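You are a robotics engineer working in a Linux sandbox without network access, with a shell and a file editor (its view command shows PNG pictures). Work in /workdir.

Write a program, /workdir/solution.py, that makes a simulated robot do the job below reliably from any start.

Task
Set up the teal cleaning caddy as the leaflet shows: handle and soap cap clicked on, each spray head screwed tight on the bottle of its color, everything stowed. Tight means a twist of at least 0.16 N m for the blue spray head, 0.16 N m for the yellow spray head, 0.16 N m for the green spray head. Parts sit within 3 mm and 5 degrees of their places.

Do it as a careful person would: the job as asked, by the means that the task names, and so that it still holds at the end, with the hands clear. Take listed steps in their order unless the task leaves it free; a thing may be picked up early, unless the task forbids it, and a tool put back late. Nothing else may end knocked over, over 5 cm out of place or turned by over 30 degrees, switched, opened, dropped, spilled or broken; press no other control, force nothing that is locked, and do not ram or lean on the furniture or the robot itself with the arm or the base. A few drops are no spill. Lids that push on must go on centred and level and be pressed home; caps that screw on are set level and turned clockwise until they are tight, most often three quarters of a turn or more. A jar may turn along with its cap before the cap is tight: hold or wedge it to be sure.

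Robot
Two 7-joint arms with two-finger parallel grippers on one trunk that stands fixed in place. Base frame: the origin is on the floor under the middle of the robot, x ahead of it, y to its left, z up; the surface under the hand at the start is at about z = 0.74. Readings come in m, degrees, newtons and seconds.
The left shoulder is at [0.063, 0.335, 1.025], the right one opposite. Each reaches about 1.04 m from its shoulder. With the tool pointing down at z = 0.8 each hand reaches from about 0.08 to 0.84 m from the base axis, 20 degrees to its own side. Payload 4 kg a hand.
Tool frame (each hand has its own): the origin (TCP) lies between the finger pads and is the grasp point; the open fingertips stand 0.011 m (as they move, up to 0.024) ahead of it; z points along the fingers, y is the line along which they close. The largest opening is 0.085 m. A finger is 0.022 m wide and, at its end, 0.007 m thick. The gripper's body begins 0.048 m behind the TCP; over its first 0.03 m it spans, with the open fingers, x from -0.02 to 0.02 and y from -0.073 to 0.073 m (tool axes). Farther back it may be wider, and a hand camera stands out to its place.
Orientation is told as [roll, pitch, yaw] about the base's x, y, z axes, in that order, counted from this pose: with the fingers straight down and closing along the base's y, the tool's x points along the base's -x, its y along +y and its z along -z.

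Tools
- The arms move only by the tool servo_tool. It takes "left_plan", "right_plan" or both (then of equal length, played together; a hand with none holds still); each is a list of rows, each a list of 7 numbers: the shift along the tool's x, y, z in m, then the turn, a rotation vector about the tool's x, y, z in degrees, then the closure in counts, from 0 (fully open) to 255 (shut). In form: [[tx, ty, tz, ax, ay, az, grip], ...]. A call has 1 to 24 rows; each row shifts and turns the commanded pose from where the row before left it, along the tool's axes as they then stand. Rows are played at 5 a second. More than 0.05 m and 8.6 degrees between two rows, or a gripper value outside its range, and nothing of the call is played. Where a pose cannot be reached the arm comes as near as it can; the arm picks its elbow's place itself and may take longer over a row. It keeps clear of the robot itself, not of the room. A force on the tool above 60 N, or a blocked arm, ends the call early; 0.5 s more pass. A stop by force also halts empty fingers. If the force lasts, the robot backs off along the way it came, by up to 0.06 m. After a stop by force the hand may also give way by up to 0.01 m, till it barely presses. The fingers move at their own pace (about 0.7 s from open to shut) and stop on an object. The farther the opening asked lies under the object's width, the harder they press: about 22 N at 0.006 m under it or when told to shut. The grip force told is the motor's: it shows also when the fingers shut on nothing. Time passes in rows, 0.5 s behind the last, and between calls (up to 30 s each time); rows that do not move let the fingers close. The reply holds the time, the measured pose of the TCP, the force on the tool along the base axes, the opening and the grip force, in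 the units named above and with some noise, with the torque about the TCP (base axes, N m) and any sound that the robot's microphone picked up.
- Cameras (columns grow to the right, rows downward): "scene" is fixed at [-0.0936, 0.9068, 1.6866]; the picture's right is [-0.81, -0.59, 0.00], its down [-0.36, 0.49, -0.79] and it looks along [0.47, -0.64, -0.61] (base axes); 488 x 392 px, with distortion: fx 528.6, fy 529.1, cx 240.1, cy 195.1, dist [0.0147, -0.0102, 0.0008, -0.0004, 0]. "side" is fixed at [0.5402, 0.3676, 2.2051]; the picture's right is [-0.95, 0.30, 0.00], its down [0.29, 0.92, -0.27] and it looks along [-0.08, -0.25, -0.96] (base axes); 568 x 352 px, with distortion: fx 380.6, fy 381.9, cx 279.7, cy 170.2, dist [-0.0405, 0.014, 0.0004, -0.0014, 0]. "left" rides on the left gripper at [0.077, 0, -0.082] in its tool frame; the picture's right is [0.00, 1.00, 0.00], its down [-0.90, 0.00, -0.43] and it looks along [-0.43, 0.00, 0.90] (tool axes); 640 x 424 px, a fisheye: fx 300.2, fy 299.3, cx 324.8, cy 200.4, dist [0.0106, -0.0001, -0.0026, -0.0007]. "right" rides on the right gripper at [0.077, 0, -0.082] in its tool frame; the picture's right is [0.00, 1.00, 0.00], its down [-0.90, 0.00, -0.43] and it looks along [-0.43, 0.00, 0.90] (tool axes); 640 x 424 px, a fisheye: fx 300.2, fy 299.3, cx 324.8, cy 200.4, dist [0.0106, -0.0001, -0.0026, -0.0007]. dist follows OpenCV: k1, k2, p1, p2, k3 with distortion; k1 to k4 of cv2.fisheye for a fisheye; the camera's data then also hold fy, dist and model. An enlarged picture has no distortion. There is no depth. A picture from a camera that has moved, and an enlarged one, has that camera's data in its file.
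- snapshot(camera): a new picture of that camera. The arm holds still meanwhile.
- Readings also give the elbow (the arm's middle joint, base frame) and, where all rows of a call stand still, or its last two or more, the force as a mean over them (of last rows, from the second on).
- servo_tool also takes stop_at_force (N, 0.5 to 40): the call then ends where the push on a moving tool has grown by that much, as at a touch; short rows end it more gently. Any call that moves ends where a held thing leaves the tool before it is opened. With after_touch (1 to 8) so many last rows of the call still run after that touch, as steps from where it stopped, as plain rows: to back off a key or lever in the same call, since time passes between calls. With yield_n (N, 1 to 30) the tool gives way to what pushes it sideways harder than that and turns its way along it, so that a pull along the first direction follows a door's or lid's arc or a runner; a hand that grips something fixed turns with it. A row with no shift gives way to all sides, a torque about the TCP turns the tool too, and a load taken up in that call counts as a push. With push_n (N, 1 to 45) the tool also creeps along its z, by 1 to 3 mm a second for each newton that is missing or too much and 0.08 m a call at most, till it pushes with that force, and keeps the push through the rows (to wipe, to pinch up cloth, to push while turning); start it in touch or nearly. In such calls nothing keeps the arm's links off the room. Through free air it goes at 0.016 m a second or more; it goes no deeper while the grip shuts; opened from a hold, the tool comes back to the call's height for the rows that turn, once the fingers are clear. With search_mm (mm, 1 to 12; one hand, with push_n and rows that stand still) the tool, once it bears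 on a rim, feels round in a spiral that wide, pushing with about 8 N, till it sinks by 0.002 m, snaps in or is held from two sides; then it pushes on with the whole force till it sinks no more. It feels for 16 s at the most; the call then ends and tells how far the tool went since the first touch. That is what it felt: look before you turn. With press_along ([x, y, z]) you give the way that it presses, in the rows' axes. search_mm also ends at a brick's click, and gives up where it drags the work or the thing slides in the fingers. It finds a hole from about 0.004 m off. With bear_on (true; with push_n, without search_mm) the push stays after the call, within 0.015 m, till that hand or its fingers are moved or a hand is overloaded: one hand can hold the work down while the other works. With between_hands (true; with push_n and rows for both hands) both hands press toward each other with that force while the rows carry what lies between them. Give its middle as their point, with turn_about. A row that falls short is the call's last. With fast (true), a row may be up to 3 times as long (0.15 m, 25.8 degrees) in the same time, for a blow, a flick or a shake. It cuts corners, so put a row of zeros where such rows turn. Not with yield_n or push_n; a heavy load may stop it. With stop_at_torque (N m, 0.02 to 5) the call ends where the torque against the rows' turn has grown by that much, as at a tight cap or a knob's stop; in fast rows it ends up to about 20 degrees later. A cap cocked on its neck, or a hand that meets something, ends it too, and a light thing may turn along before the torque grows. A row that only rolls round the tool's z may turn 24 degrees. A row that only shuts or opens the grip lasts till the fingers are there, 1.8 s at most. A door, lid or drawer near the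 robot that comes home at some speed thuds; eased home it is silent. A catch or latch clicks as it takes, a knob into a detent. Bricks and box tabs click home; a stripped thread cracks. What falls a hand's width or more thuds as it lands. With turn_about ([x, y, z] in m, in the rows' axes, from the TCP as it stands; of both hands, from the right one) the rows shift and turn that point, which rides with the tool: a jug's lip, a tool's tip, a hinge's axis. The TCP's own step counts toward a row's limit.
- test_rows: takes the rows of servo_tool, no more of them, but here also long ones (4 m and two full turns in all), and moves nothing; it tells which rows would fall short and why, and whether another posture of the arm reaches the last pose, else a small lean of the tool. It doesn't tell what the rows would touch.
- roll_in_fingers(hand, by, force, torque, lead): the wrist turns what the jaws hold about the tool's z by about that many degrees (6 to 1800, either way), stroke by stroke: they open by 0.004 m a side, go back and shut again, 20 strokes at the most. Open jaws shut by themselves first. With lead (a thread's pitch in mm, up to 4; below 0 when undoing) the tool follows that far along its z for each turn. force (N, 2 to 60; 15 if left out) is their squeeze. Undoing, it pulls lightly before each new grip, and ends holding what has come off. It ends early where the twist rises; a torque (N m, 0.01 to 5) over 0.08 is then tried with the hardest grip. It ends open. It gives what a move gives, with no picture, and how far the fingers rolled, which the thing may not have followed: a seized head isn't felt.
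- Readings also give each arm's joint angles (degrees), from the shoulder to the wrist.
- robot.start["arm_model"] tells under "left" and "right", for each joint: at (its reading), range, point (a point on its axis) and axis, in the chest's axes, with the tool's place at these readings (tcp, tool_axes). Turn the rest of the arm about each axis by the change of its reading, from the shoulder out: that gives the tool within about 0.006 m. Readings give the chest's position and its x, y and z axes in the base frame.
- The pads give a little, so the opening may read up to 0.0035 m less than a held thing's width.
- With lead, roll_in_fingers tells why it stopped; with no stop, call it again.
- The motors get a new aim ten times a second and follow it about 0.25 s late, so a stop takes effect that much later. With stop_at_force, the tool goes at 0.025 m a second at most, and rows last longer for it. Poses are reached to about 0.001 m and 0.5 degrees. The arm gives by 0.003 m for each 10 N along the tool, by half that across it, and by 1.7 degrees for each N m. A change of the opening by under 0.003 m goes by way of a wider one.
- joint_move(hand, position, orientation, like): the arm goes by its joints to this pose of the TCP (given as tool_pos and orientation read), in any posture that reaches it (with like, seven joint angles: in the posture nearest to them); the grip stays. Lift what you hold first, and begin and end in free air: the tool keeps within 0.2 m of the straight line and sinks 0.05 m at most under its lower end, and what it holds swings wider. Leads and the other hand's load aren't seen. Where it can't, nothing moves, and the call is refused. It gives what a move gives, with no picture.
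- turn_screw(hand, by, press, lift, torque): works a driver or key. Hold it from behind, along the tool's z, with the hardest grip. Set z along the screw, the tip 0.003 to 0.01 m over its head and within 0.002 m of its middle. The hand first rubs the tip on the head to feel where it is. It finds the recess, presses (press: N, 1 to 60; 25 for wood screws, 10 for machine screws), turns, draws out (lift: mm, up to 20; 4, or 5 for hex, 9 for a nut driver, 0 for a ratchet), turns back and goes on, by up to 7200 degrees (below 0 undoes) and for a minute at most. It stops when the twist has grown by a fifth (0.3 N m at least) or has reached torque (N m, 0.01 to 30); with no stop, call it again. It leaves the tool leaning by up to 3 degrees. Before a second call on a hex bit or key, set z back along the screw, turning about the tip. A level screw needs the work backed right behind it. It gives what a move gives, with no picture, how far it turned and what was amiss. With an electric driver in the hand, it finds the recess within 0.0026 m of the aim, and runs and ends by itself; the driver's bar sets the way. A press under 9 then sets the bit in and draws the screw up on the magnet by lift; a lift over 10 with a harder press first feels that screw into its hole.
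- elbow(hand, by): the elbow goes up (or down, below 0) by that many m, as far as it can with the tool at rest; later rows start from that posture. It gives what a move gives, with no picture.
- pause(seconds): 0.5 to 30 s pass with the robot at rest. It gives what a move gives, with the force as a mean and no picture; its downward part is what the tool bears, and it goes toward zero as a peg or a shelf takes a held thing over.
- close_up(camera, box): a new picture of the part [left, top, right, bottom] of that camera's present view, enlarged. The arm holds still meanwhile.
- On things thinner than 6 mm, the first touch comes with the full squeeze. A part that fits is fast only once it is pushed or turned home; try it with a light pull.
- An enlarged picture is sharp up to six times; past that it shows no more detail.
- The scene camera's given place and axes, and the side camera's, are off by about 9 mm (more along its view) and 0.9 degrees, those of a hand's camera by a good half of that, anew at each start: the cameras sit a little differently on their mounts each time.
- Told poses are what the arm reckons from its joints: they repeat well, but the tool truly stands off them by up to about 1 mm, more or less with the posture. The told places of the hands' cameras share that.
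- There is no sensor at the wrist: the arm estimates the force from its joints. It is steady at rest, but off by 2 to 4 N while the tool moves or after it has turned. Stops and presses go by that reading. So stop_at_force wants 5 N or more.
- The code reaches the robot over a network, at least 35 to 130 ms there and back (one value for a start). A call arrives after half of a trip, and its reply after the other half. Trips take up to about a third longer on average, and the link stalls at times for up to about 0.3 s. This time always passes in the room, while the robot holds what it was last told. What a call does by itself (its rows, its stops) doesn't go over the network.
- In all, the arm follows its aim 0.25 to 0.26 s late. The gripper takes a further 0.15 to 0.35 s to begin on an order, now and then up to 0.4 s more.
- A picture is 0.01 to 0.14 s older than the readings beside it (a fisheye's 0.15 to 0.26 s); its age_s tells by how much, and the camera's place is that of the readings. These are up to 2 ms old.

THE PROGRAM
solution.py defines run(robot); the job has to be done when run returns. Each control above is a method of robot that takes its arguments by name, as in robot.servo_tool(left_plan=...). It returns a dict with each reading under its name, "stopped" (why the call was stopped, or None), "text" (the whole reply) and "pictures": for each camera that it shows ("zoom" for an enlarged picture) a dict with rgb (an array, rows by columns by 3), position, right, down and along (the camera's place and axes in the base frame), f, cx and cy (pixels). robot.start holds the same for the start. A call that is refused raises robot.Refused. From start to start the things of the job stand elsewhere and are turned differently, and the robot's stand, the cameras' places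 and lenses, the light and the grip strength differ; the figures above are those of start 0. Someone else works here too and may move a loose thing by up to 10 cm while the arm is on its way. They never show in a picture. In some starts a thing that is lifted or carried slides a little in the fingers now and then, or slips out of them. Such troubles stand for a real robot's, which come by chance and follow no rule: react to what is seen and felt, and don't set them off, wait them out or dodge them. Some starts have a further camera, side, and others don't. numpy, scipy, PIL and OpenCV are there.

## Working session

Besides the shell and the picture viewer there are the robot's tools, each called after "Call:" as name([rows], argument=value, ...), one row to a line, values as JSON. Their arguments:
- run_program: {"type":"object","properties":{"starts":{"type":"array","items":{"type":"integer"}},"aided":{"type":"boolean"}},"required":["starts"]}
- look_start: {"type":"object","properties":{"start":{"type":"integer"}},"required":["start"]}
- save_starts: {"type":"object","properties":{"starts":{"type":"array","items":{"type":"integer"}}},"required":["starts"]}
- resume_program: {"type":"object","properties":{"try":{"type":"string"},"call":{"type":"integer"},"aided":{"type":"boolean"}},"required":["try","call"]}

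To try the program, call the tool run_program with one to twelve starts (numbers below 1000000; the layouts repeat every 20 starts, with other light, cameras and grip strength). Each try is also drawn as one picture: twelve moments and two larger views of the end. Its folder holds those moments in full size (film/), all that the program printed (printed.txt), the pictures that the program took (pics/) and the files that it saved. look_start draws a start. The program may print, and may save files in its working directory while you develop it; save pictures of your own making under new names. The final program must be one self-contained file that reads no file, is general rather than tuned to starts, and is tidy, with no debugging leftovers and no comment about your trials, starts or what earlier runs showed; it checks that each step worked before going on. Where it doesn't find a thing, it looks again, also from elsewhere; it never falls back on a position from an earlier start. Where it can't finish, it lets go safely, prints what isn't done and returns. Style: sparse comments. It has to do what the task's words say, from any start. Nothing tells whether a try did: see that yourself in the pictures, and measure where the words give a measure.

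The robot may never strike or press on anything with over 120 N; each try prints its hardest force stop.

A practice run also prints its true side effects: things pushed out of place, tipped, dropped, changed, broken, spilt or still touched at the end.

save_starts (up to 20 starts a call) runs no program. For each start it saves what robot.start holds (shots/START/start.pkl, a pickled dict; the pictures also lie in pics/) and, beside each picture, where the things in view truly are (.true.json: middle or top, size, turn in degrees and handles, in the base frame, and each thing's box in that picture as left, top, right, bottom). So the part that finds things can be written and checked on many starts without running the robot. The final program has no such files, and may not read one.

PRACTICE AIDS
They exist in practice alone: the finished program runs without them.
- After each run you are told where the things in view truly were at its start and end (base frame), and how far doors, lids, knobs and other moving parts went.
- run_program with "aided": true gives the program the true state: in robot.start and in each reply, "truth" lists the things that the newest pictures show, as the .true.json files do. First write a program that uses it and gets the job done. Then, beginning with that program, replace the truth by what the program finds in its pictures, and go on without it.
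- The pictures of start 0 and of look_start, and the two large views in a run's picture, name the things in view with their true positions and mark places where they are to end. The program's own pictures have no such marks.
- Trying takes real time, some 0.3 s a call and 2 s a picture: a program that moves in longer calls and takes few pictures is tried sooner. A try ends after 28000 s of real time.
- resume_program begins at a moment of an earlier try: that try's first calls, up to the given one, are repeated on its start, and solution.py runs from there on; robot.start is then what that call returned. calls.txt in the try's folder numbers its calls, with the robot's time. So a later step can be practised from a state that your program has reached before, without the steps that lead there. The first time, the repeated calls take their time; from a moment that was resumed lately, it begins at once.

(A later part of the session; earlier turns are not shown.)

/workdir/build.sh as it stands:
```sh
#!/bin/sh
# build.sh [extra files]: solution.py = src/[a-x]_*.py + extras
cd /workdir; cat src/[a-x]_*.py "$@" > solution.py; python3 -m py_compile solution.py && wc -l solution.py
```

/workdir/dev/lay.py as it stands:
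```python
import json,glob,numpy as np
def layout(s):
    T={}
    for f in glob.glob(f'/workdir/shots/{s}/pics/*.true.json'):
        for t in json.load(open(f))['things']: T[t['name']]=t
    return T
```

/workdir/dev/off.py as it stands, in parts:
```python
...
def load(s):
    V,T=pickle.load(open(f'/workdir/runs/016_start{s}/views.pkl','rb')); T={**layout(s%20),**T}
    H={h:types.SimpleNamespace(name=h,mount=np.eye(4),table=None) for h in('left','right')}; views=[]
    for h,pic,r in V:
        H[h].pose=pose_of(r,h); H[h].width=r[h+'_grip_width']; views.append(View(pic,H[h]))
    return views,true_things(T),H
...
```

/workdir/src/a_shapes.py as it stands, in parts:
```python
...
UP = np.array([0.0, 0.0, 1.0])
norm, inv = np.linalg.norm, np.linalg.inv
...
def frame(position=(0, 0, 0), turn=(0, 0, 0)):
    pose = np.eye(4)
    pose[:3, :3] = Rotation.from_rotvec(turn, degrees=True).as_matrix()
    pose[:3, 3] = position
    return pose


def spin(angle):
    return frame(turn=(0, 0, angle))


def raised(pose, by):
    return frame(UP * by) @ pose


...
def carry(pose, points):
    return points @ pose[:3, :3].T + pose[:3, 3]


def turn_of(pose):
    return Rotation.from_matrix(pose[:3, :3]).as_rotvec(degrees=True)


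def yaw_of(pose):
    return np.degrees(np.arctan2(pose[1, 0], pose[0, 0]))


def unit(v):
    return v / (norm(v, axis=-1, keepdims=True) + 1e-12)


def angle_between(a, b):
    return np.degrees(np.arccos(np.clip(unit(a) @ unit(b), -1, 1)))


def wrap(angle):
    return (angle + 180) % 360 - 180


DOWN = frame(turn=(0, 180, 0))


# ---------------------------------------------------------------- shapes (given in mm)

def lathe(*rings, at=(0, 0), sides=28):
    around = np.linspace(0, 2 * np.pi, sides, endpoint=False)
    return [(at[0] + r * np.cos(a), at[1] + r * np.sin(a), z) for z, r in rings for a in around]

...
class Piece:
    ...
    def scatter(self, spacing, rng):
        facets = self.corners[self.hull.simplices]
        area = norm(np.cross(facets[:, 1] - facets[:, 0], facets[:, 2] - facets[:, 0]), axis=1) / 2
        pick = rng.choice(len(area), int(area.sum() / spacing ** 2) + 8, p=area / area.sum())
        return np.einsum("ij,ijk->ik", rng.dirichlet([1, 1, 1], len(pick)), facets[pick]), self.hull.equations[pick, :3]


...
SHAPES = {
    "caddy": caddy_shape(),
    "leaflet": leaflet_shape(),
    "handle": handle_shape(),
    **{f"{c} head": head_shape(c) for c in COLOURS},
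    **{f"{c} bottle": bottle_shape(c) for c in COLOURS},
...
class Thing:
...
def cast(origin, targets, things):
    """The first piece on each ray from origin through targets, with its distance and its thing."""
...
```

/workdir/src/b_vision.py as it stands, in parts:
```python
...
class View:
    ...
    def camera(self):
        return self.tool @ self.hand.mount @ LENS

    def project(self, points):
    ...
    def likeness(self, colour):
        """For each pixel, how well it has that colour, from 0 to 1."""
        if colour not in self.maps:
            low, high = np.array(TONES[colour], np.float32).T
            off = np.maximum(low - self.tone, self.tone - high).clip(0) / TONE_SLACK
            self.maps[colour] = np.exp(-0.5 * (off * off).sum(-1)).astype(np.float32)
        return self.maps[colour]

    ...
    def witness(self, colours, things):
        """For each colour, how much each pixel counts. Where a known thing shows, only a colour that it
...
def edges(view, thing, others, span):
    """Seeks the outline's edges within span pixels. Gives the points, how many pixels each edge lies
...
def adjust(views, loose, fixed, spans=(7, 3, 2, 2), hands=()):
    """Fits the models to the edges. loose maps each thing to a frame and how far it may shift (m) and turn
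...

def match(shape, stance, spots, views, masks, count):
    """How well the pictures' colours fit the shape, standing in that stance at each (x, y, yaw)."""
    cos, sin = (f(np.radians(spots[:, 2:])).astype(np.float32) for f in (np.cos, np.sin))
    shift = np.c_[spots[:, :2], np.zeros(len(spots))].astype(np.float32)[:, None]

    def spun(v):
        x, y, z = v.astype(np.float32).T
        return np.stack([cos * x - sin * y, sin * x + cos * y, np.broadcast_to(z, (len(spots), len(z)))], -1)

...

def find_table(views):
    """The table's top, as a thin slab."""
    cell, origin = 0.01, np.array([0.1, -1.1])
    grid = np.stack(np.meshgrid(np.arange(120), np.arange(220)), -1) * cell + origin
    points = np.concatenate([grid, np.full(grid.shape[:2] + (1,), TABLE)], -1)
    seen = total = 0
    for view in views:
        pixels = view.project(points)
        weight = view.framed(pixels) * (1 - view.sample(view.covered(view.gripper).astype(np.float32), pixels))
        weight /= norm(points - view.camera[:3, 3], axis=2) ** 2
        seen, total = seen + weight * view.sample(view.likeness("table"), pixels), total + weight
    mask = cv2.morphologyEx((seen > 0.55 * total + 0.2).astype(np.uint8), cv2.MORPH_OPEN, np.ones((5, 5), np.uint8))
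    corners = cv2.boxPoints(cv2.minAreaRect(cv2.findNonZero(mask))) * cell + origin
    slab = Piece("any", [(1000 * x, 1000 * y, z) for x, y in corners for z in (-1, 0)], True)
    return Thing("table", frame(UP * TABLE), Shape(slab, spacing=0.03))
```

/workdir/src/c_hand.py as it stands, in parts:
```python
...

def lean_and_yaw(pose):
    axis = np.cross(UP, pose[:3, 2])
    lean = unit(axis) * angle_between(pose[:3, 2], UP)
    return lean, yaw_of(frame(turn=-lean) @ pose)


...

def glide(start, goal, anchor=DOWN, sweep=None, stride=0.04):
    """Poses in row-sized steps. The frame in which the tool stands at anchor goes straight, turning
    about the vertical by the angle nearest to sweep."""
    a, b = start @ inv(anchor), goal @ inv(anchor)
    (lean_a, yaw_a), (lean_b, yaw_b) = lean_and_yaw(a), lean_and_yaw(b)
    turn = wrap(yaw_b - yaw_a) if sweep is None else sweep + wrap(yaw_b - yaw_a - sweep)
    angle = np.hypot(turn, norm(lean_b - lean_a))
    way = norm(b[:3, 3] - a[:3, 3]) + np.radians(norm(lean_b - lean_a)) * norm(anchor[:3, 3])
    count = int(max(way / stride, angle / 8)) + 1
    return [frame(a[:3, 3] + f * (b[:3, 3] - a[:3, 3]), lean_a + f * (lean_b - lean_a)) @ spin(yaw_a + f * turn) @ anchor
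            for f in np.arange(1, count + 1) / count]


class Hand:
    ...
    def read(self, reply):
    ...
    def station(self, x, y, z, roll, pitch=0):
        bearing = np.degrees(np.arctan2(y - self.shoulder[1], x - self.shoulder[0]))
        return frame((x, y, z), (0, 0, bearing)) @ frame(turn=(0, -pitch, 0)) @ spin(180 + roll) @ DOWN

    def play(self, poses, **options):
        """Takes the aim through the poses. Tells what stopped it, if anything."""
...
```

```bash
cd /workdir
cat > dev/e4.py <<'E'

def run(robot):
    f=open('log.txt','w'); np.set_printoptions(suppress=True,linewidth=200)
    h=Hand(robot,'right')
    def show(tag,goal):
        e=h.pose@inv(goal); tip=np.array([0,0,.13])
        print(tag,'d',((h.pose[:3,3]-goal[:3,3])*1000).round(1),'turn',turn_of(e).round(2),'tip',((carry(h.pose,tip)-carry(goal,tip))*1000).round(1),file=f,flush=True)
    P=h.station(.55,-.1,1.1,60)
    h.read(robot.joint_move(hand='right',position=list(map(float,P[:3,3])),orientation=list(map(float,Rotation.from_matrix((P@DOWN)[:3,:3]).as_euler('xyz',degrees=True))),like=[25,20,0,75,0,90,60]))
    h.aim=P; show('jm',P)
    for i in range(2): h.play([P]*2); show('still',P)
    for d in [(0,0,-.03),(0,0,-.01),(0,0,-.01),(0,0,.05),(0,0,-.03),(.001,0,0),(.001,0,0),(-.001,0,0),(-.001,0,0),(0,.001,0),(0,.001,0),(0,-.001,0),(0,-.001,0),(0,0,-.01),(0,0,-.01),(0,0,.05),(.05,0,0),(-.05,0,0),(0,.05,0),(0,-.05,0)]:
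        P=frame(d)@P; h.play(glide(h.aim,P)+[P]*2); show(str(d),P)
    h.play([P]*2); show('still',P)
    for d in (20,-20,20,-20):
        P=P@spin(d); h.play(glide(h.aim,P)+[P]*2); show(str(d),P)
    for i in range(3):
        Q=raised(P,-.04); print(h.play(glide(h.aim,Q,stride=.005),stop_at_force=8),file=f); show('feel',Q); h.play([Q]*2); show('still',Q); h.play(glide(h.aim,P)+[P]*2); show('up',P)
E
sh build.sh dev/e4.py
```

```text
809 solution.py
```

Call:
run_program(starts=[48,43], aided=true)

```text
start 48: the program ran to its end; ended at 55 s after 37 calls; force stops 0; side effects: none; picture: runs/018_start48/film.png
truly, at the start (base frame, m): cleaning caddy middle [0.672, 0.04, 0.77], turned -90.0 degrees; blue spray bottle middle [0.506, 0.191, 0.808], turned -42.0 degrees; yellow spray bottle middle [0.527, 0.006, 0.808], turned 161.0 degrees; green spray bottle middle [0.534, 0.415, 0.808], turned 56.0 degrees; dryer sheet box middle [0.728, -0.211, 0.79], turned 68.0 degrees; eraser pad middle [0.858, -0.299, 0.787], turned 58.0 degrees; soap bottle middle [0.557, -0.135, 0.791], turned 107.0 degrees; trash bag roll middle [0.76, -0.329, 0.787], turned 130.0 degrees; scrub brush middle [0.528, -0.267, 0.789], turned -89.0 degrees; caddy handle middle [0.616, -0.398, 0.826], turned 0.0 degrees; blue spray head middle [0.664, 0.308, 0.84], turned -89.0 degrees; yellow spray head middle [0.749, 0.31, 0.84], turned -89.0 degrees; green spray head middle [0.834, 0.311, 0.84], turned -89.0 degrees; soap cap middle [0.766, -0.477, 0.75], turned -135.0 degrees; drying stand middle [0.749, 0.296, 0.8], turned -89.0 degrees
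truly, at the end (base frame, m): cleaning caddy middle [0.672, 0.04, 0.77], turned -90.0 degrees; blue spray bottle middle [0.506, 0.191, 0.808], turned -42.0 degrees; yellow spray bottle middle [0.527, 0.006, 0.808], turned 161.0 degrees; green spray bottle middle [0.534, 0.415, 0.808], turned 56.0 degrees; dryer sheet box middle [0.728, -0.211, 0.79], turned 68.0 degrees; eraser pad middle [0.858, -0.299, 0.787], turned 58.0 degrees; soap bottle middle [0.557, -0.135, 0.791], turned 107.0 degrees; trash bag roll middle [0.76, -0.329, 0.787], turned 130.0 degrees; scrub brush middle [0.528, -0.267, 0.789], turned -89.0 degrees; caddy handle middle [0.616, -0.398, 0.826], turned 0.0 degrees; blue spray head middle [0.664, 0.308, 0.84], turned -89.0 degrees; yellow spray head middle [0.749, 0.31, 0.84], turned -89.0 degrees; green spray head middle [0.834, 0.311, 0.84], turned -89.0 degrees; soap cap middle [0.766, -0.477, 0.75], turned -135.0 degrees; drying stand middle [0.749, 0.296, 0.8], turned -89.0 degrees; leaflet middle [0.885, -0.025, 0.873], turned -90.0 degrees

start 43: the program ran to its end; ended at 54 s after 37 calls; force stops 0; side effects: none; picture: runs/018_start43/film.png
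truly, at the start (base frame, m): cleaning caddy middle [0.535, 0.052, 0.77], turned -156.0 degrees; blue spray bottle middle [0.856, 0.3, 0.808], turned -46.0 degrees; yellow spray bottle middle [0.582, 0.255, 0.808], turned -124.0 degrees; green spray bottle middle [0.479, 0.252, 0.808], turned -7.0 degrees; dryer sheet box middle [0.482, -0.189, 0.79], turned 86.0 degrees; eraser pad middle [0.422, -0.275, 0.787], turned 79.0 degrees; soap bottle middle [0.56, -0.132, 0.791], turned 169.0 degrees; trash bag roll middle [0.4, -0.219, 0.787], turned 63.0 degrees; scrub brush middle [0.639, -0.121, 0.789], turned -178.0 degrees; caddy handle middle [0.512, -0.367, 0.826], turned -4.0 degrees; blue spray head middle [0.474, 0.397, 0.84], turned -95.0 degrees; yellow spray head middle [0.559, 0.389, 0.84], turned -95.0 degrees; green spray head middle [0.643, 0.381, 0.84], turned -95.0 degrees; soap cap middle [0.543, -0.518, 0.75], turned 146.0 degrees; drying stand middle [0.558, 0.376, 0.8], turned -95.0 degrees; slotted holder middle [0.512, -0.366, 0.758], turned -94.0 degrees
truly, at the end (base frame, m): cleaning caddy middle [0.535, 0.052, 0.77], turned -156.0 degrees; blue spray bottle middle [0.856, 0.3, 0.808], turned -46.0 degrees; yellow spray bottle middle [0.582, 0.255, 0.808], turned -124.0 degrees; green spray bottle middle [0.479, 0.252, 0.808], turned -7.0 degrees; dryer sheet box middle [0.482, -0.189, 0.79], turned 86.0 degrees; eraser pad middle [0.422, -0.275, 0.787], turned 79.0 degrees; soap bottle middle [0.56, -0.132, 0.791], turned 169.0 degrees; trash bag roll middle [0.4, -0.219, 0.787], turned 63.0 degrees; scrub brush middle [0.639, -0.121, 0.789], turned -178.0 degrees; caddy handle middle [0.512, -0.367, 0.826], turned -4.0 degrees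; blue spray head middle [0.474, 0.397, 0.84], turned -95.0 degrees; yellow spray head middle [0.559, 0.389, 0.84], turned -95.0 degrees; green spray head middle [0.643, 0.381, 0.84], turned -95.0 degrees; soap cap middle [0.543, -0.518, 0.75], turned 146.0 degrees; drying stand middle [0.558, 0.376, 0.8], turned -95.0 degrees; leaflet middle [0.836, 0.013, 0.873], turned -90.0 degrees
```

```bash
cd /workdir; cat runs/018_start48/log.txt; head -28 runs/018_start43/log.txt
```

```text
jm d [0.4 0.6 0.1] turn [ 0.01  0.1  -0.14] tip [0.2 0.6 0.1]
still d [0.4 0.4 0.1] turn [ 0.01  0.1  -0.14] tip [0.2 0.4 0.1]
still d [0.4 0.4 0. ] turn [ 0.01  0.1  -0.14] tip [0.2 0.4 0. ]
(0, 0, -0.03) d [-0.3 -0.1  0. ] turn [ 0.01  0.1  -0.14] tip [-0.5 -0.1  0. ]
(0, 0, -0.01) d [-0.2 -0.5 -0.3] turn [ 0.01  0.1  -0.14] tip [-0.4 -0.5 -0.3]
(0, 0, -0.01) d [-0.4 -0.1  0.1] turn [ 0.01  0.1  -0.14] tip [-0.6 -0.1  0.1]
(0, 0, 0.05) d [-0.4  0.   0.5] turn [ 0.01  0.1  -0.14] tip [-0.6  0.   0.5]
(0, 0, -0.03) d [-0.1 -0.1 -0.4] turn [ 0.01  0.1  -0.14] tip [-0.3 -0.1 -0.4]
(0.001, 0, 0) d [-0.3  0.1 -0.5] turn [ 0.01  0.1  -0.14] tip [-0.5  0.1 -0.5]
(0.001, 0, 0) d [ 0.  -0.3 -0.5] turn [ 0.01  0.1  -0.14] tip [-0.2 -0.3 -0.5]
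(-0.001, 0, 0) d [-0.1  0.3 -0.4] turn [ 0.01  0.1  -0.14] tip [-0.3  0.3 -0.4]
(-0.001, 0, 0) d [-0.3 -0.1 -0.4] turn [ 0.01  0.1  -0.14] tip [-0.5 -0.1 -0.4]
(0, 0.001, 0) d [-0.1  0.1 -0.3] turn [ 0.01  0.1  -0.14] tip [-0.3  0.1 -0.3]
(0, 0.001, 0) d [-0.1 -0.9 -0.2] turn [ 0.01  0.1  -0.14] tip [-0.3 -0.9 -0.2]
(0, -0.001, 0) d [-0.1  0.1 -0.2] turn [ 0.01  0.1  -0.14] tip [-0.3  0.1 -0.2]
(0, -0.001, 0) d [ 0.2  0.5 -0.2] turn [ 0.01  0.1  -0.14] tip [-0.   0.5 -0.2]
(0, 0, -0.01) d [-0.4  0.1 -0.2] turn [ 0.01  0.1  -0.14] tip [-0.6  0.1 -0.2]
(0, 0, -0.01) d [-0.1  0.  -0.3] turn [ 0.01  0.1  -0.14] tip [-0.3  0.  -0.3]
(0, 0, 0.05) d [-0.2  0.4  0.4] turn [ 0.01  0.1  -0.14] tip [-0.4  0.4  0.4]
(0.05, 0, 0) d [ 0.3  0.2 -0.3] turn [ 0.01  0.1  -0.14] tip [ 0.1  0.2 -0.3]
(-0.05, 0, 0) d [-0.2 -0.3  0.2] turn [ 0.01  0.1  -0.14] tip [-0.4 -0.3  0.2]
(0, 0.05, 0) d [-0.2  0.2  0.1] turn [ 0.01  0.1  -0.14] tip [-0.4  0.2  0.1]
(0, -0.05, 0) d [-0.1 -0.4  0.6] turn [ 0.01  0.1  -0.14] tip [-0.3 -0.4  0.6]
still d [ 0.  -0.3  0.3] turn [ 0.01  0.1  -0.14] tip [-0.2 -0.3  0.3]
20 d [ 0.   0.  -0.3] turn [0.04 0.09 0.06] tip [-0.2  0.1 -0.3]
-20 d [-0.2 -0.4  0.5] turn [-0.09  0.11 -0.04] tip [-0.4 -0.6  0.5]
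20 d [-0.2 -0.2 -0.1] turn [-0.05  0.13  0.06] tip [-0.5 -0.3 -0.1]
-20 d [0.1 0.2 0.2] turn [ 0.01  0.1  -0.14] tip [-0.1  0.2  0.2]
None
feel d [0.1 0.  0. ] turn [-0.09  0.11 -0.14] tip [-0.1 -0.2  0. ]
still d [0.2 0.  0.4] turn [ 0.01  0.1  -0.14] tip [-0.   0.   0.4]
up d [-0.2  0.2  0.8] turn [ 0.01  0.1  -0.14] tip [-0.4  0.2  0.8]
None
feel d [ 0.5 -0.2  1.1] turn [-0.09  0.11 -0.14] tip [ 0.3 -0.4  1.1]
still d [ 0.5 -0.3  1.3] turn [ 0.01  0.1  -0.14] tip [ 0.3 -0.3  1.3]
up d [0.1 0.1 1. ] turn [ 0.01  0.1  -0.14] tip [-0.1  0.1  1. ]
None
feel d [0.4 0.1 0.9] turn [-0.09  0.11 -0.14] tip [ 0.2 -0.1  0.9]
still d [0.5 0.  1.4] turn [ 0.01  0.1  -0.14] tip [0.3 0.  1.4]
up d [-0.3  0.1  1.2] turn [ 0.01  0.1  -0.14] tip [-0.5  0.1  1.2]
jm d [-0.1  0.3 -0.3] turn [-0.08  0.21 -0.14] tip [-0.6  0.1 -0.3]
still d [-0.2  0.2 -0.2] turn [-0.08  0.21 -0.14] tip [-0.7  0.  -0.2]
still d [-0.2  0.2 -0.3] turn [-0.08  0.21 -0.14] tip [-0.7  0.  -0.3]
(0, 0, -0.03) d [ 0.2 -0.2  0.1] turn [-0.08  0.21 -0.14] tip [-0.3 -0.4  0.1]
(0, 0, -0.01) d [-0.1 -0.3  0.2] turn [-0.08  0.21 -0.14] tip [-0.6 -0.5  0.2]
(0, 0, -0.01) d [ 0.3 -0.2  0.1] turn [-0.08  0.21 -0.14] tip [-0.2 -0.4  0.1]
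(0, 0, 0.05) d [ 0.4 -0.1 -0.2] turn [-0.    0.   -0.14] tip [ 0.4 -0.1 -0.2]
(0, 0, -0.03) d [-0.3 -0.5 -0.4] turn [ 0.01  0.1  -0.14] tip [-0.5 -0.5 -0.4]
(0.001, 0, 0) d [-0.4  0.  -0.3] turn [ 0.01  0.1  -0.14] tip [-0.6  0.  -0.3]
(0.001, 0, 0) d [-0.1 -0.6 -0.3] turn [ 0.01  0.1  -0.14] tip [-0.3 -0.6 -0.3]
(-0.001, 0, 0) d [-0.4  0.  -0.2] turn [-0.    0.   -0.14] tip [-0.4  0.  -0.2]
(-0.001, 0, 0) d [ 0.7  0.  -0.3] turn [ 0.01  0.1  -0.14] tip [ 0.5  0.  -0.3]
(0, 0.001, 0) d [ 0.2 -0.2 -0.3] turn [-0.    0.   -0.14] tip [ 0.2 -0.2 -0.3]
(0, 0.001, 0) d [-0.2 -0.3 -0.4] turn [-0.    0.   -0.14] tip [-0.2 -0.3 -0.4]
(0, -0.001, 0) d [ 0.  -0.4 -0.2] turn [ 0.01  0.1  -0.14] tip [-0.2 -0.4 -0.2]
(0, -0.001, 0) d [ 0.7  0.  -0.4] turn [-0.    0.   -0.14] tip [ 0.7  0.  -0.4]
(0, 0, -0.01) d [-0.1 -0.2 -0.3] turn [ 0.01  0.1  -0.14] tip [-0.3 -0.2 -0.3]
(0, 0, -0.01) d [ 0.  -0.2 -0.2] turn [ 0.01  0.1  -0.14] tip [-0.2 -0.2 -0.2]
(0, 0, 0.05) d [-0.3  0.   0.2] turn [-0.    0.   -0.14] tip [-0.3  0.   0.2]
(0.05, 0, 0) d [-0.3 -0.2 -0.2] turn [ 0.01  0.1  -0.14] tip [-0.5 -0.2 -0.2]
(-0.05, 0, 0) d [-0.2 -0.4  0.4] turn [-0.    0.   -0.14] tip [-0.2 -0.4  0.4]
(0, 0.05, 0) d [-0.1 -0.1 -0.3] turn [ 0.01  0.1  -0.14] tip [-0.3 -0.1 -0.3]
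(0, -0.05, 0) d [-0.1  0.7  0.2] turn [-0.    0.   -0.14] tip [-0.1  0.7  0.2]
still d [-0.1  0.7  0.1] turn [ 0.01  0.1  -0.14] tip [-0.3  0.7  0.1]
20 d [0.1 0.2 0. ] turn [ 0.04  0.09 -0.04] tip [-0.1  0.3  0. ]
-20 d [ 0.  -0.1 -0.4] turn [-0.   -0.   -0.04] tip [ 0.  -0.1 -0.4]
20 d [-0.1  0.1 -0.2] turn [0.   0.   0.16] tip [-0.1  0.1 -0.2]
-20 d [-0.2  0.1 -0.3] turn [-0.01 -0.1   0.06] tip [ 0.   0.1 -0.3]
```

```bash
cd /workdir
python3 - <<'E'
s=open('src/a_shapes.py').read()
s=s.replace("int(area.sum() / spacing ** 2) + 8,","int(area.sum() / spacing ** 2) + 60,")
s=s.replace('''def angle_between(a, b):''','''def bearing_of(v):
    return np.degrees(np.arctan2(v[1], v[0]))


def angle_between(a, b):''')
s=s.replace('''def yaw_of(pose):
    return np.degrees(np.arctan2(pose[1, 0], pose[0, 0]))


''','')
s=s.replace('''def wrap(angle):
    return (angle + 180) % 360 - 180
''','''def wrap(angle):
    return (angle + 180) % 360 - 180


def lean_and_yaw(pose):
    lean = unit(np.cross(UP, pose[:3, 2])) * angle_between(pose[:3, 2], UP)
    return lean, bearing_of((frame(turn=-lean) @ pose)[:, 0])


def gap(a, b):
    return norm(a[:3, 3] - b[:3, 3]), norm(turn_of(inv(a) @ b))
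''')
open('src/a_shapes.py','w').write(s)

s=open('src/b_vision.py').read()
a=s.index('def match('); b=s.index('def find_table')
s=s[:a]+'''def match(shape, poses, views, masks, count):
    """How well the pictures' colours fit the shape at each of the poses."""
    turns, shifts = poses[:, :3, :3].transpose(0, 2, 1).astype(np.float32), poses[:, None, :3, 3].astype(np.float32)
    score = 1
    for colour, patch in shape.patches.items():
        patch = patch[:max(5, count // len(shape.patches))]
        points = shape.points[patch].astype(np.float32) @ turns + shifts
        normals = shape.normals[patch].astype(np.float32) @ turns
        sums = np.zeros((2, 2, len(poses)))
        for view, mask in zip(views, masks):
            back = view.camera[:3, 3].astype(np.float32) - points
            distance = np.sqrt(np.einsum("ijk,ijk->ij", back, back))
            facing = np.einsum("ijk,ijk->ij", back, normals) / distance
            probes = [(0, facing > 0.15)] + ([(1, abs(facing) < 0.3)] if count > 20 and not shape.flat else [])
            for beside, used in probes:
                which, far = np.nonzero(used)[0], distance[used]
                pixels = view.project(points[used] + normals[used] * (beside * (0.004 + 0.008 * far[:, None])))
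                framed = view.framed(pixels)
                u, v = (pixels[framed] + 0.5).astype(int).T
                weight = mask[colour][v, u] * np.minimum(0.4 / far[framed], 1) ** 2
                for total, values in zip(sums[beside], (weight * view.likeness(colour)[v, u], weight)):
                    total += np.bincount(which[framed], values, len(poses))
        within, around = sums[:, 0] / (sums[:, 1] + 0.04 * len(patch))
        score = score * (0.03 + within * (1 - 0.8 * around))
    return score ** (1 / len(shape.patches))


def hiding(view, thing, others):
    """Those of the others that stand between the camera and a good part of the thing."""
    points = carry(thing.pose, thing.shape.points[:60])
    eye = view.camera[:3, 3]
    depth, _, owners = cast(eye, points, others)
    ahead = owners[depth < norm(points - eye, axis=1) - 0.002]
    return [t for t in others if (ahead == t).sum() > 3]


def support(thing, views, others):
    """How well the pictures bear the thing out where it is thought to be, from 0 to 1, and on how many points."""
    found = count = 0
    for view in views:
        _, offset, clear, _ = edges(view, thing, others, 2)
        found, count = found + (np.minimum(2 * clear, 1) * np.exp(-(offset / 1.1) ** 2)).sum(), count + len(offset)
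    masks = [view.witness(thing.shape.patches, hiding(view, thing, others)) for view in views]
    return np.sqrt(found / (count + 15) * match(thing.shape, thing.pose[None], views, masks, 300)[0]), count


def resting(thing):
    """The freedom of a thing that rests on something level."""
    turn = 10 if thing.shape.repeat or thing.tilt > 20 else 0.01
    return frame(thing.place), (0.01, 0.01, 0.0005, 0.1, 0.1, turn)


def placed(stance, spots):
    poses = np.tile(np.eye(4), (len(spots), 1, 1))
    poses[:, :3, :3] = Rotation.from_rotvec(spots[:, 2:] * UP, degrees=True).as_matrix()
    poses[:, :2, 3] = spots[:, :2]
    return poses @ stance


def search(name, stance, area, views, others, tries=10):
    """Seeks a thing in the area (x from, x to, y from, y to). Gives the best find and its support."""
    shape = SHAPES[name]
    step = np.clip(shape.radius / 9, 0.005, 0.014)
    repeat = shape.repeat if stance[2, 2] > 0.9 else 360
    yaws = np.arange(-120, -59, 5) if name == "leaflet" else np.arange(0, repeat, 15) if repeat else [0]
    grid = np.array(np.meshgrid(np.arange(*area[:2], step), np.arange(*area[2:], step))).reshape(2, -1).T
    for other in others:
        middles = np.c_[grid, np.full(len(grid), carry(stance, shape.middle)[2])]
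        grid = grid[other.shape.distance(carry(inv(other.pose), middles)) > 0.005 if other.name != "stand" else ...]
    spots = np.c_[np.repeat(grid, len(yaws), axis=0), np.tile(yaws, len(grid))]
    masks = [view.witness(shape.patches, others) for view in views]

    def best(spots, count, keep):
        scores = np.concatenate([match(shape, placed(stance, spots[i:i + 5000]), views, masks, count)
                                 for i in range(0, len(spots), 5000)])
        order = np.argsort(-scores)[:keep]
        return spots[order], scores[order]

    finds = [(None, 0)]
    if not len(spots):
        return finds[0]
    for count, keep in ((np.clip(2500000 // len(spots), 12, 60), 4000), (75, 700), (200, 400)):
        spots, scores = best(spots, count, keep)
    rng, top = np.random.default_rng(0), scores[0]
    for attempt in range(tries):
        if not len(spots) or scores[0] < max(0.5 * top, 0.1) or (attempt > 1 and max(s for _, s in finds) > 0.62):
            break
        spot = spots[0]
        for width in (1, 0.5, 0.25):
            nearby = spot + rng.normal(size=(60, 3)) * (step, step, 10 * bool(repeat)) * width
            spot = best(np.r_[[spot], nearby], 240, 1)[0][0]
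        for flip in (0, 180) if name == "caddy" else (0,):
            thing = Thing(name, frame((*spot[:2], 0), (0, 0, spot[2] + flip)) @ stance)
            adjust(views, {thing: resting(thing)}, others, (8, 4, 3, 2))
            finds.append((thing, support(thing, views, others)[0]))
        turn = abs((spots[:, 2] - spots[0, 2] + repeat / 2) % max(repeat, 1) - repeat / 2)
        apart = (norm(spots[:, :2] - spots[0, :2], axis=1) > 3 * step) | (turn > 25)
        spots, scores = spots[apart], scores[apart]
    search.all = finds[1:]
    return max(finds, key=lambda find: find[1])


'''+s[b:]
open('src/b_vision.py','w').write(s)

s=open('src/c_hand.py').read()
a=s.index('def lean_and_yaw'); b=s.index('def glide')
s=s[:a]+s[b:]
open('src/c_hand.py','w').write(s)

s=open('dev/off.py').read()
s=s.replace("f'/workdir/runs/016_start{s}/views.pkl'","glob.glob(f'/workdir/runs/01[67]_start{s}/views.pkl')[0]")
s+="def yaw_of(P): return bearing_of(P[:,0])\nNEW=[40,42,43,46,47,48,50,53,54,55,56,58]\n"
open('dev/off.py','w').write(s)
E
export OMP_NUM_THREADS=1 OPENBLAS_NUM_THREADS=1; (python3 dev/t8.py 40 42 43 46 47 48 > /tmp/a &  python3 dev/t8.py 50 53 54 55 56 58 > /tmp/b; wait); cat /tmp/a /tmp/b
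```

```text
40 80s cca .55/.47 hha .68/.22 bhe .62/.21 yhe .61/.28 ghe .59/.20 bbo .57/.15 ybo .56/.18 gbo .60/.13 dbo .65/.00 sso .64/.00 bro .50/.17 bbr .74/.24 lle .75/.00 eer .80/.00 sca .67/.34 [ 0.771 -0.091] -92 0.94
42 64s cca .67/.55 hha .69/.24 bhe .61/.36 yhe .66/.00 ghe .68/.00 bbo .55/.20 ybo .53/.17 gbo .60/.00 dbo .66/.00 sso .71/.00 bro .77/.00 bbr .64/.28 lle .78/.65 eer .60/.33 sca .73/.38 [ 0.785 -0.034] -90 0.9
43 70s cca .69/.57 hha .68/.25 bhe .61/.19 yhe .63/.00 ghe .65/.00 bbo .59/.21 ybo .53/.00 gbo .54/.00 dbo .59/.28 sso .70/.00 bro .63/.00 bbr .71/.32 lle .83/.00 eer .64/.00 sca .71/.31 [0.836 0.012] -90 0.94
46 68s cca .64/.54 hha .70/.20 bhe .63/.00 yhe .62/.00 ghe .61/.39 bbo .46/.17 ybo .57/.00 gbo .53/.15 dbo .68/.00 sso .65/.00 bro .55/.06 bbr .67/.19 lle .69/.30 eer .72/.00 sca .64/.35 [ 0.777 -0.03 ] -91 0.94
47 65s cca .64/.56 hha .60/.23 bhe .60/.28 yhe .51/.30 ghe .63/.00 bbo .67/.00 ybo .49/.17 gbo .51/.18 dbo .65/.00 sso .74/.00 bro .69/.00 bbr .76/.22 lle .72/.35 eer .72/.43 sca .76/.35 [0.878 0.04 ] -88 0.99
48 57s cca .66/.55 hha .71/.00 bhe .73/.00 yhe .69/.00 ghe .68/.00 bbo .65/.18 ybo .66/.22 gbo .66/.00 dbo .74/.00 sso .75/.00 bro .76/.00 bbr .74/.32 lle .67/.29 eer .75/.00 sca .73/.36 [ 0.885 -0.025] -90 1.04
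50 70s cca .54/.45 hha .66/.20 bhe .65/.00 yhe .63/.00 ghe .68/.19 bbo .57/.18 ybo .55/.00 gbo .68/.00 dbo .68/.00 sso .75/.00 bro .68/.00 bbr .63/.27 lle .74/.00 eer .71/.00 sca .76/.43 [0.834 0.065] -90 0.95
53 73s cca .54/.50 hha .68/.21 bhe .66/.00 yhe .65/.00 ghe .68/.00 bbo .67/.00 ybo .61/.00 gbo .59/.00 dbo .66/.00 sso .63/.00 bro .58/.19 bbr .68/.24 lle .80/.36 eer .79/.00 sca .75/.36 [0.936 0.015] -90 1.04
54 78s cca .60/.52 hha .68/.00 bhe .70/.00 yhe .68/.00 ghe .69/.00 bbo .57/.00 ybo .55/.00 gbo .65/.22 dbo .69/.00 sso .60/.00 bro .64/.18 bbr .67/.23 lle .79/.26 eer .65/.00 sca .56/.38 [0.836 0.015] -90 0.94
55 71s cca .60/.51 hha .71/.24 bhe .65/.10 yhe .63/.10 ghe .66/.13 bbo .70/.00 ybo .63/.00 gbo .70/.00 dbo .63/.00 sso .70/.00 bro .67/.00 bbr .73/.19 lle .76/.34 eer .72/.00 sca .84/.35 [ 0.772 -0.048] -91 0.89
56 63s cca .64/.55 hha .56/.25 bhe .66/.00 yhe .64/.00 ghe .70/.00 bbo .68/.00 ybo .61/.00 gbo .65/.00 dbo .59/.28 sso .74/.00 bro .64/.00 bbr .75/.24 lle .73/.60 eer .74/.00 sca .68/.39 [0.876 0.097] -90 1.0
58 58s cca .67/.56 hha .70/.24 bhe .66/.00 yhe .66/.00 ghe .68/.00 bbo .61/.19 ybo .62/.00 gbo .64/.00 dbo .57/.32 sso .69/.00 bro .70/.18 bbr .77/.00 lle .77/.28 eer .81/.00 sca **321mm 0d .42/.41 [ 0.841 -0.112] -91 0.99
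```

```bash
cd /workdir && ls && ls src dev runs | head -100 && cat build.sh && wc -l src/*.py
```

```text
__pycache__
build.sh
dev
pics
runs
shots
solution.py
src
start0
dev:
cal.pkl
e1.py
e2.py
e3.py
e4.py
fing.py
geo.py
geo2.pkl
geo5.pkl
geo5.py
last.sh
lay.py
lib0.py
lib1.py
m_right.png
m_scene.png
mont.py
off.py
prof.py
prof2.py
rect.py
sheet.py
t.png
t1.py
t10.py
t11.py
t12.py
t13.py
t2.py
t3.py
t4.py
t5.py
t6.py
t7.py
t8.py
t9.py
tones.pkl

runs:
002_start0
003_start0
003_start1
003_start10
003_start11
003_start2
003_start3
003_start4
003_start5
003_start6
003_start7
003_start8
003_start9
004_start0
005_start2
006_start2
007_start2
008_start2
009_start2
010_start2
011_start2
012_start2
013_start2
014_start5
015_start5
016_start20
016_start21
016_start22
016_start23
016_start24
016_start25
016_start27
016_start28
016_start29
016_start31
016_start32
016_start36
017_start40
017_start42
017_start43
017_start46
017_start47
017_start48
017_start50
017_start53
017_start54
017_start55
017_start56
017_start58
018_start43
018_start48

src:
a_shapes.py
b_vision.py
c_hand.py
#!/bin/sh
# build.sh [extra files]: solution.py = src/[a-x]_*.py + extras
cd /workdir; cat src/[a-x]_*.py "$@" > solution.py; python3 -m py_compile solution.py && wc -l solution.py
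  316 src/a_shapes.py
  355 src/b_vision.py
  120 src/c_hand.py
  791 total
```

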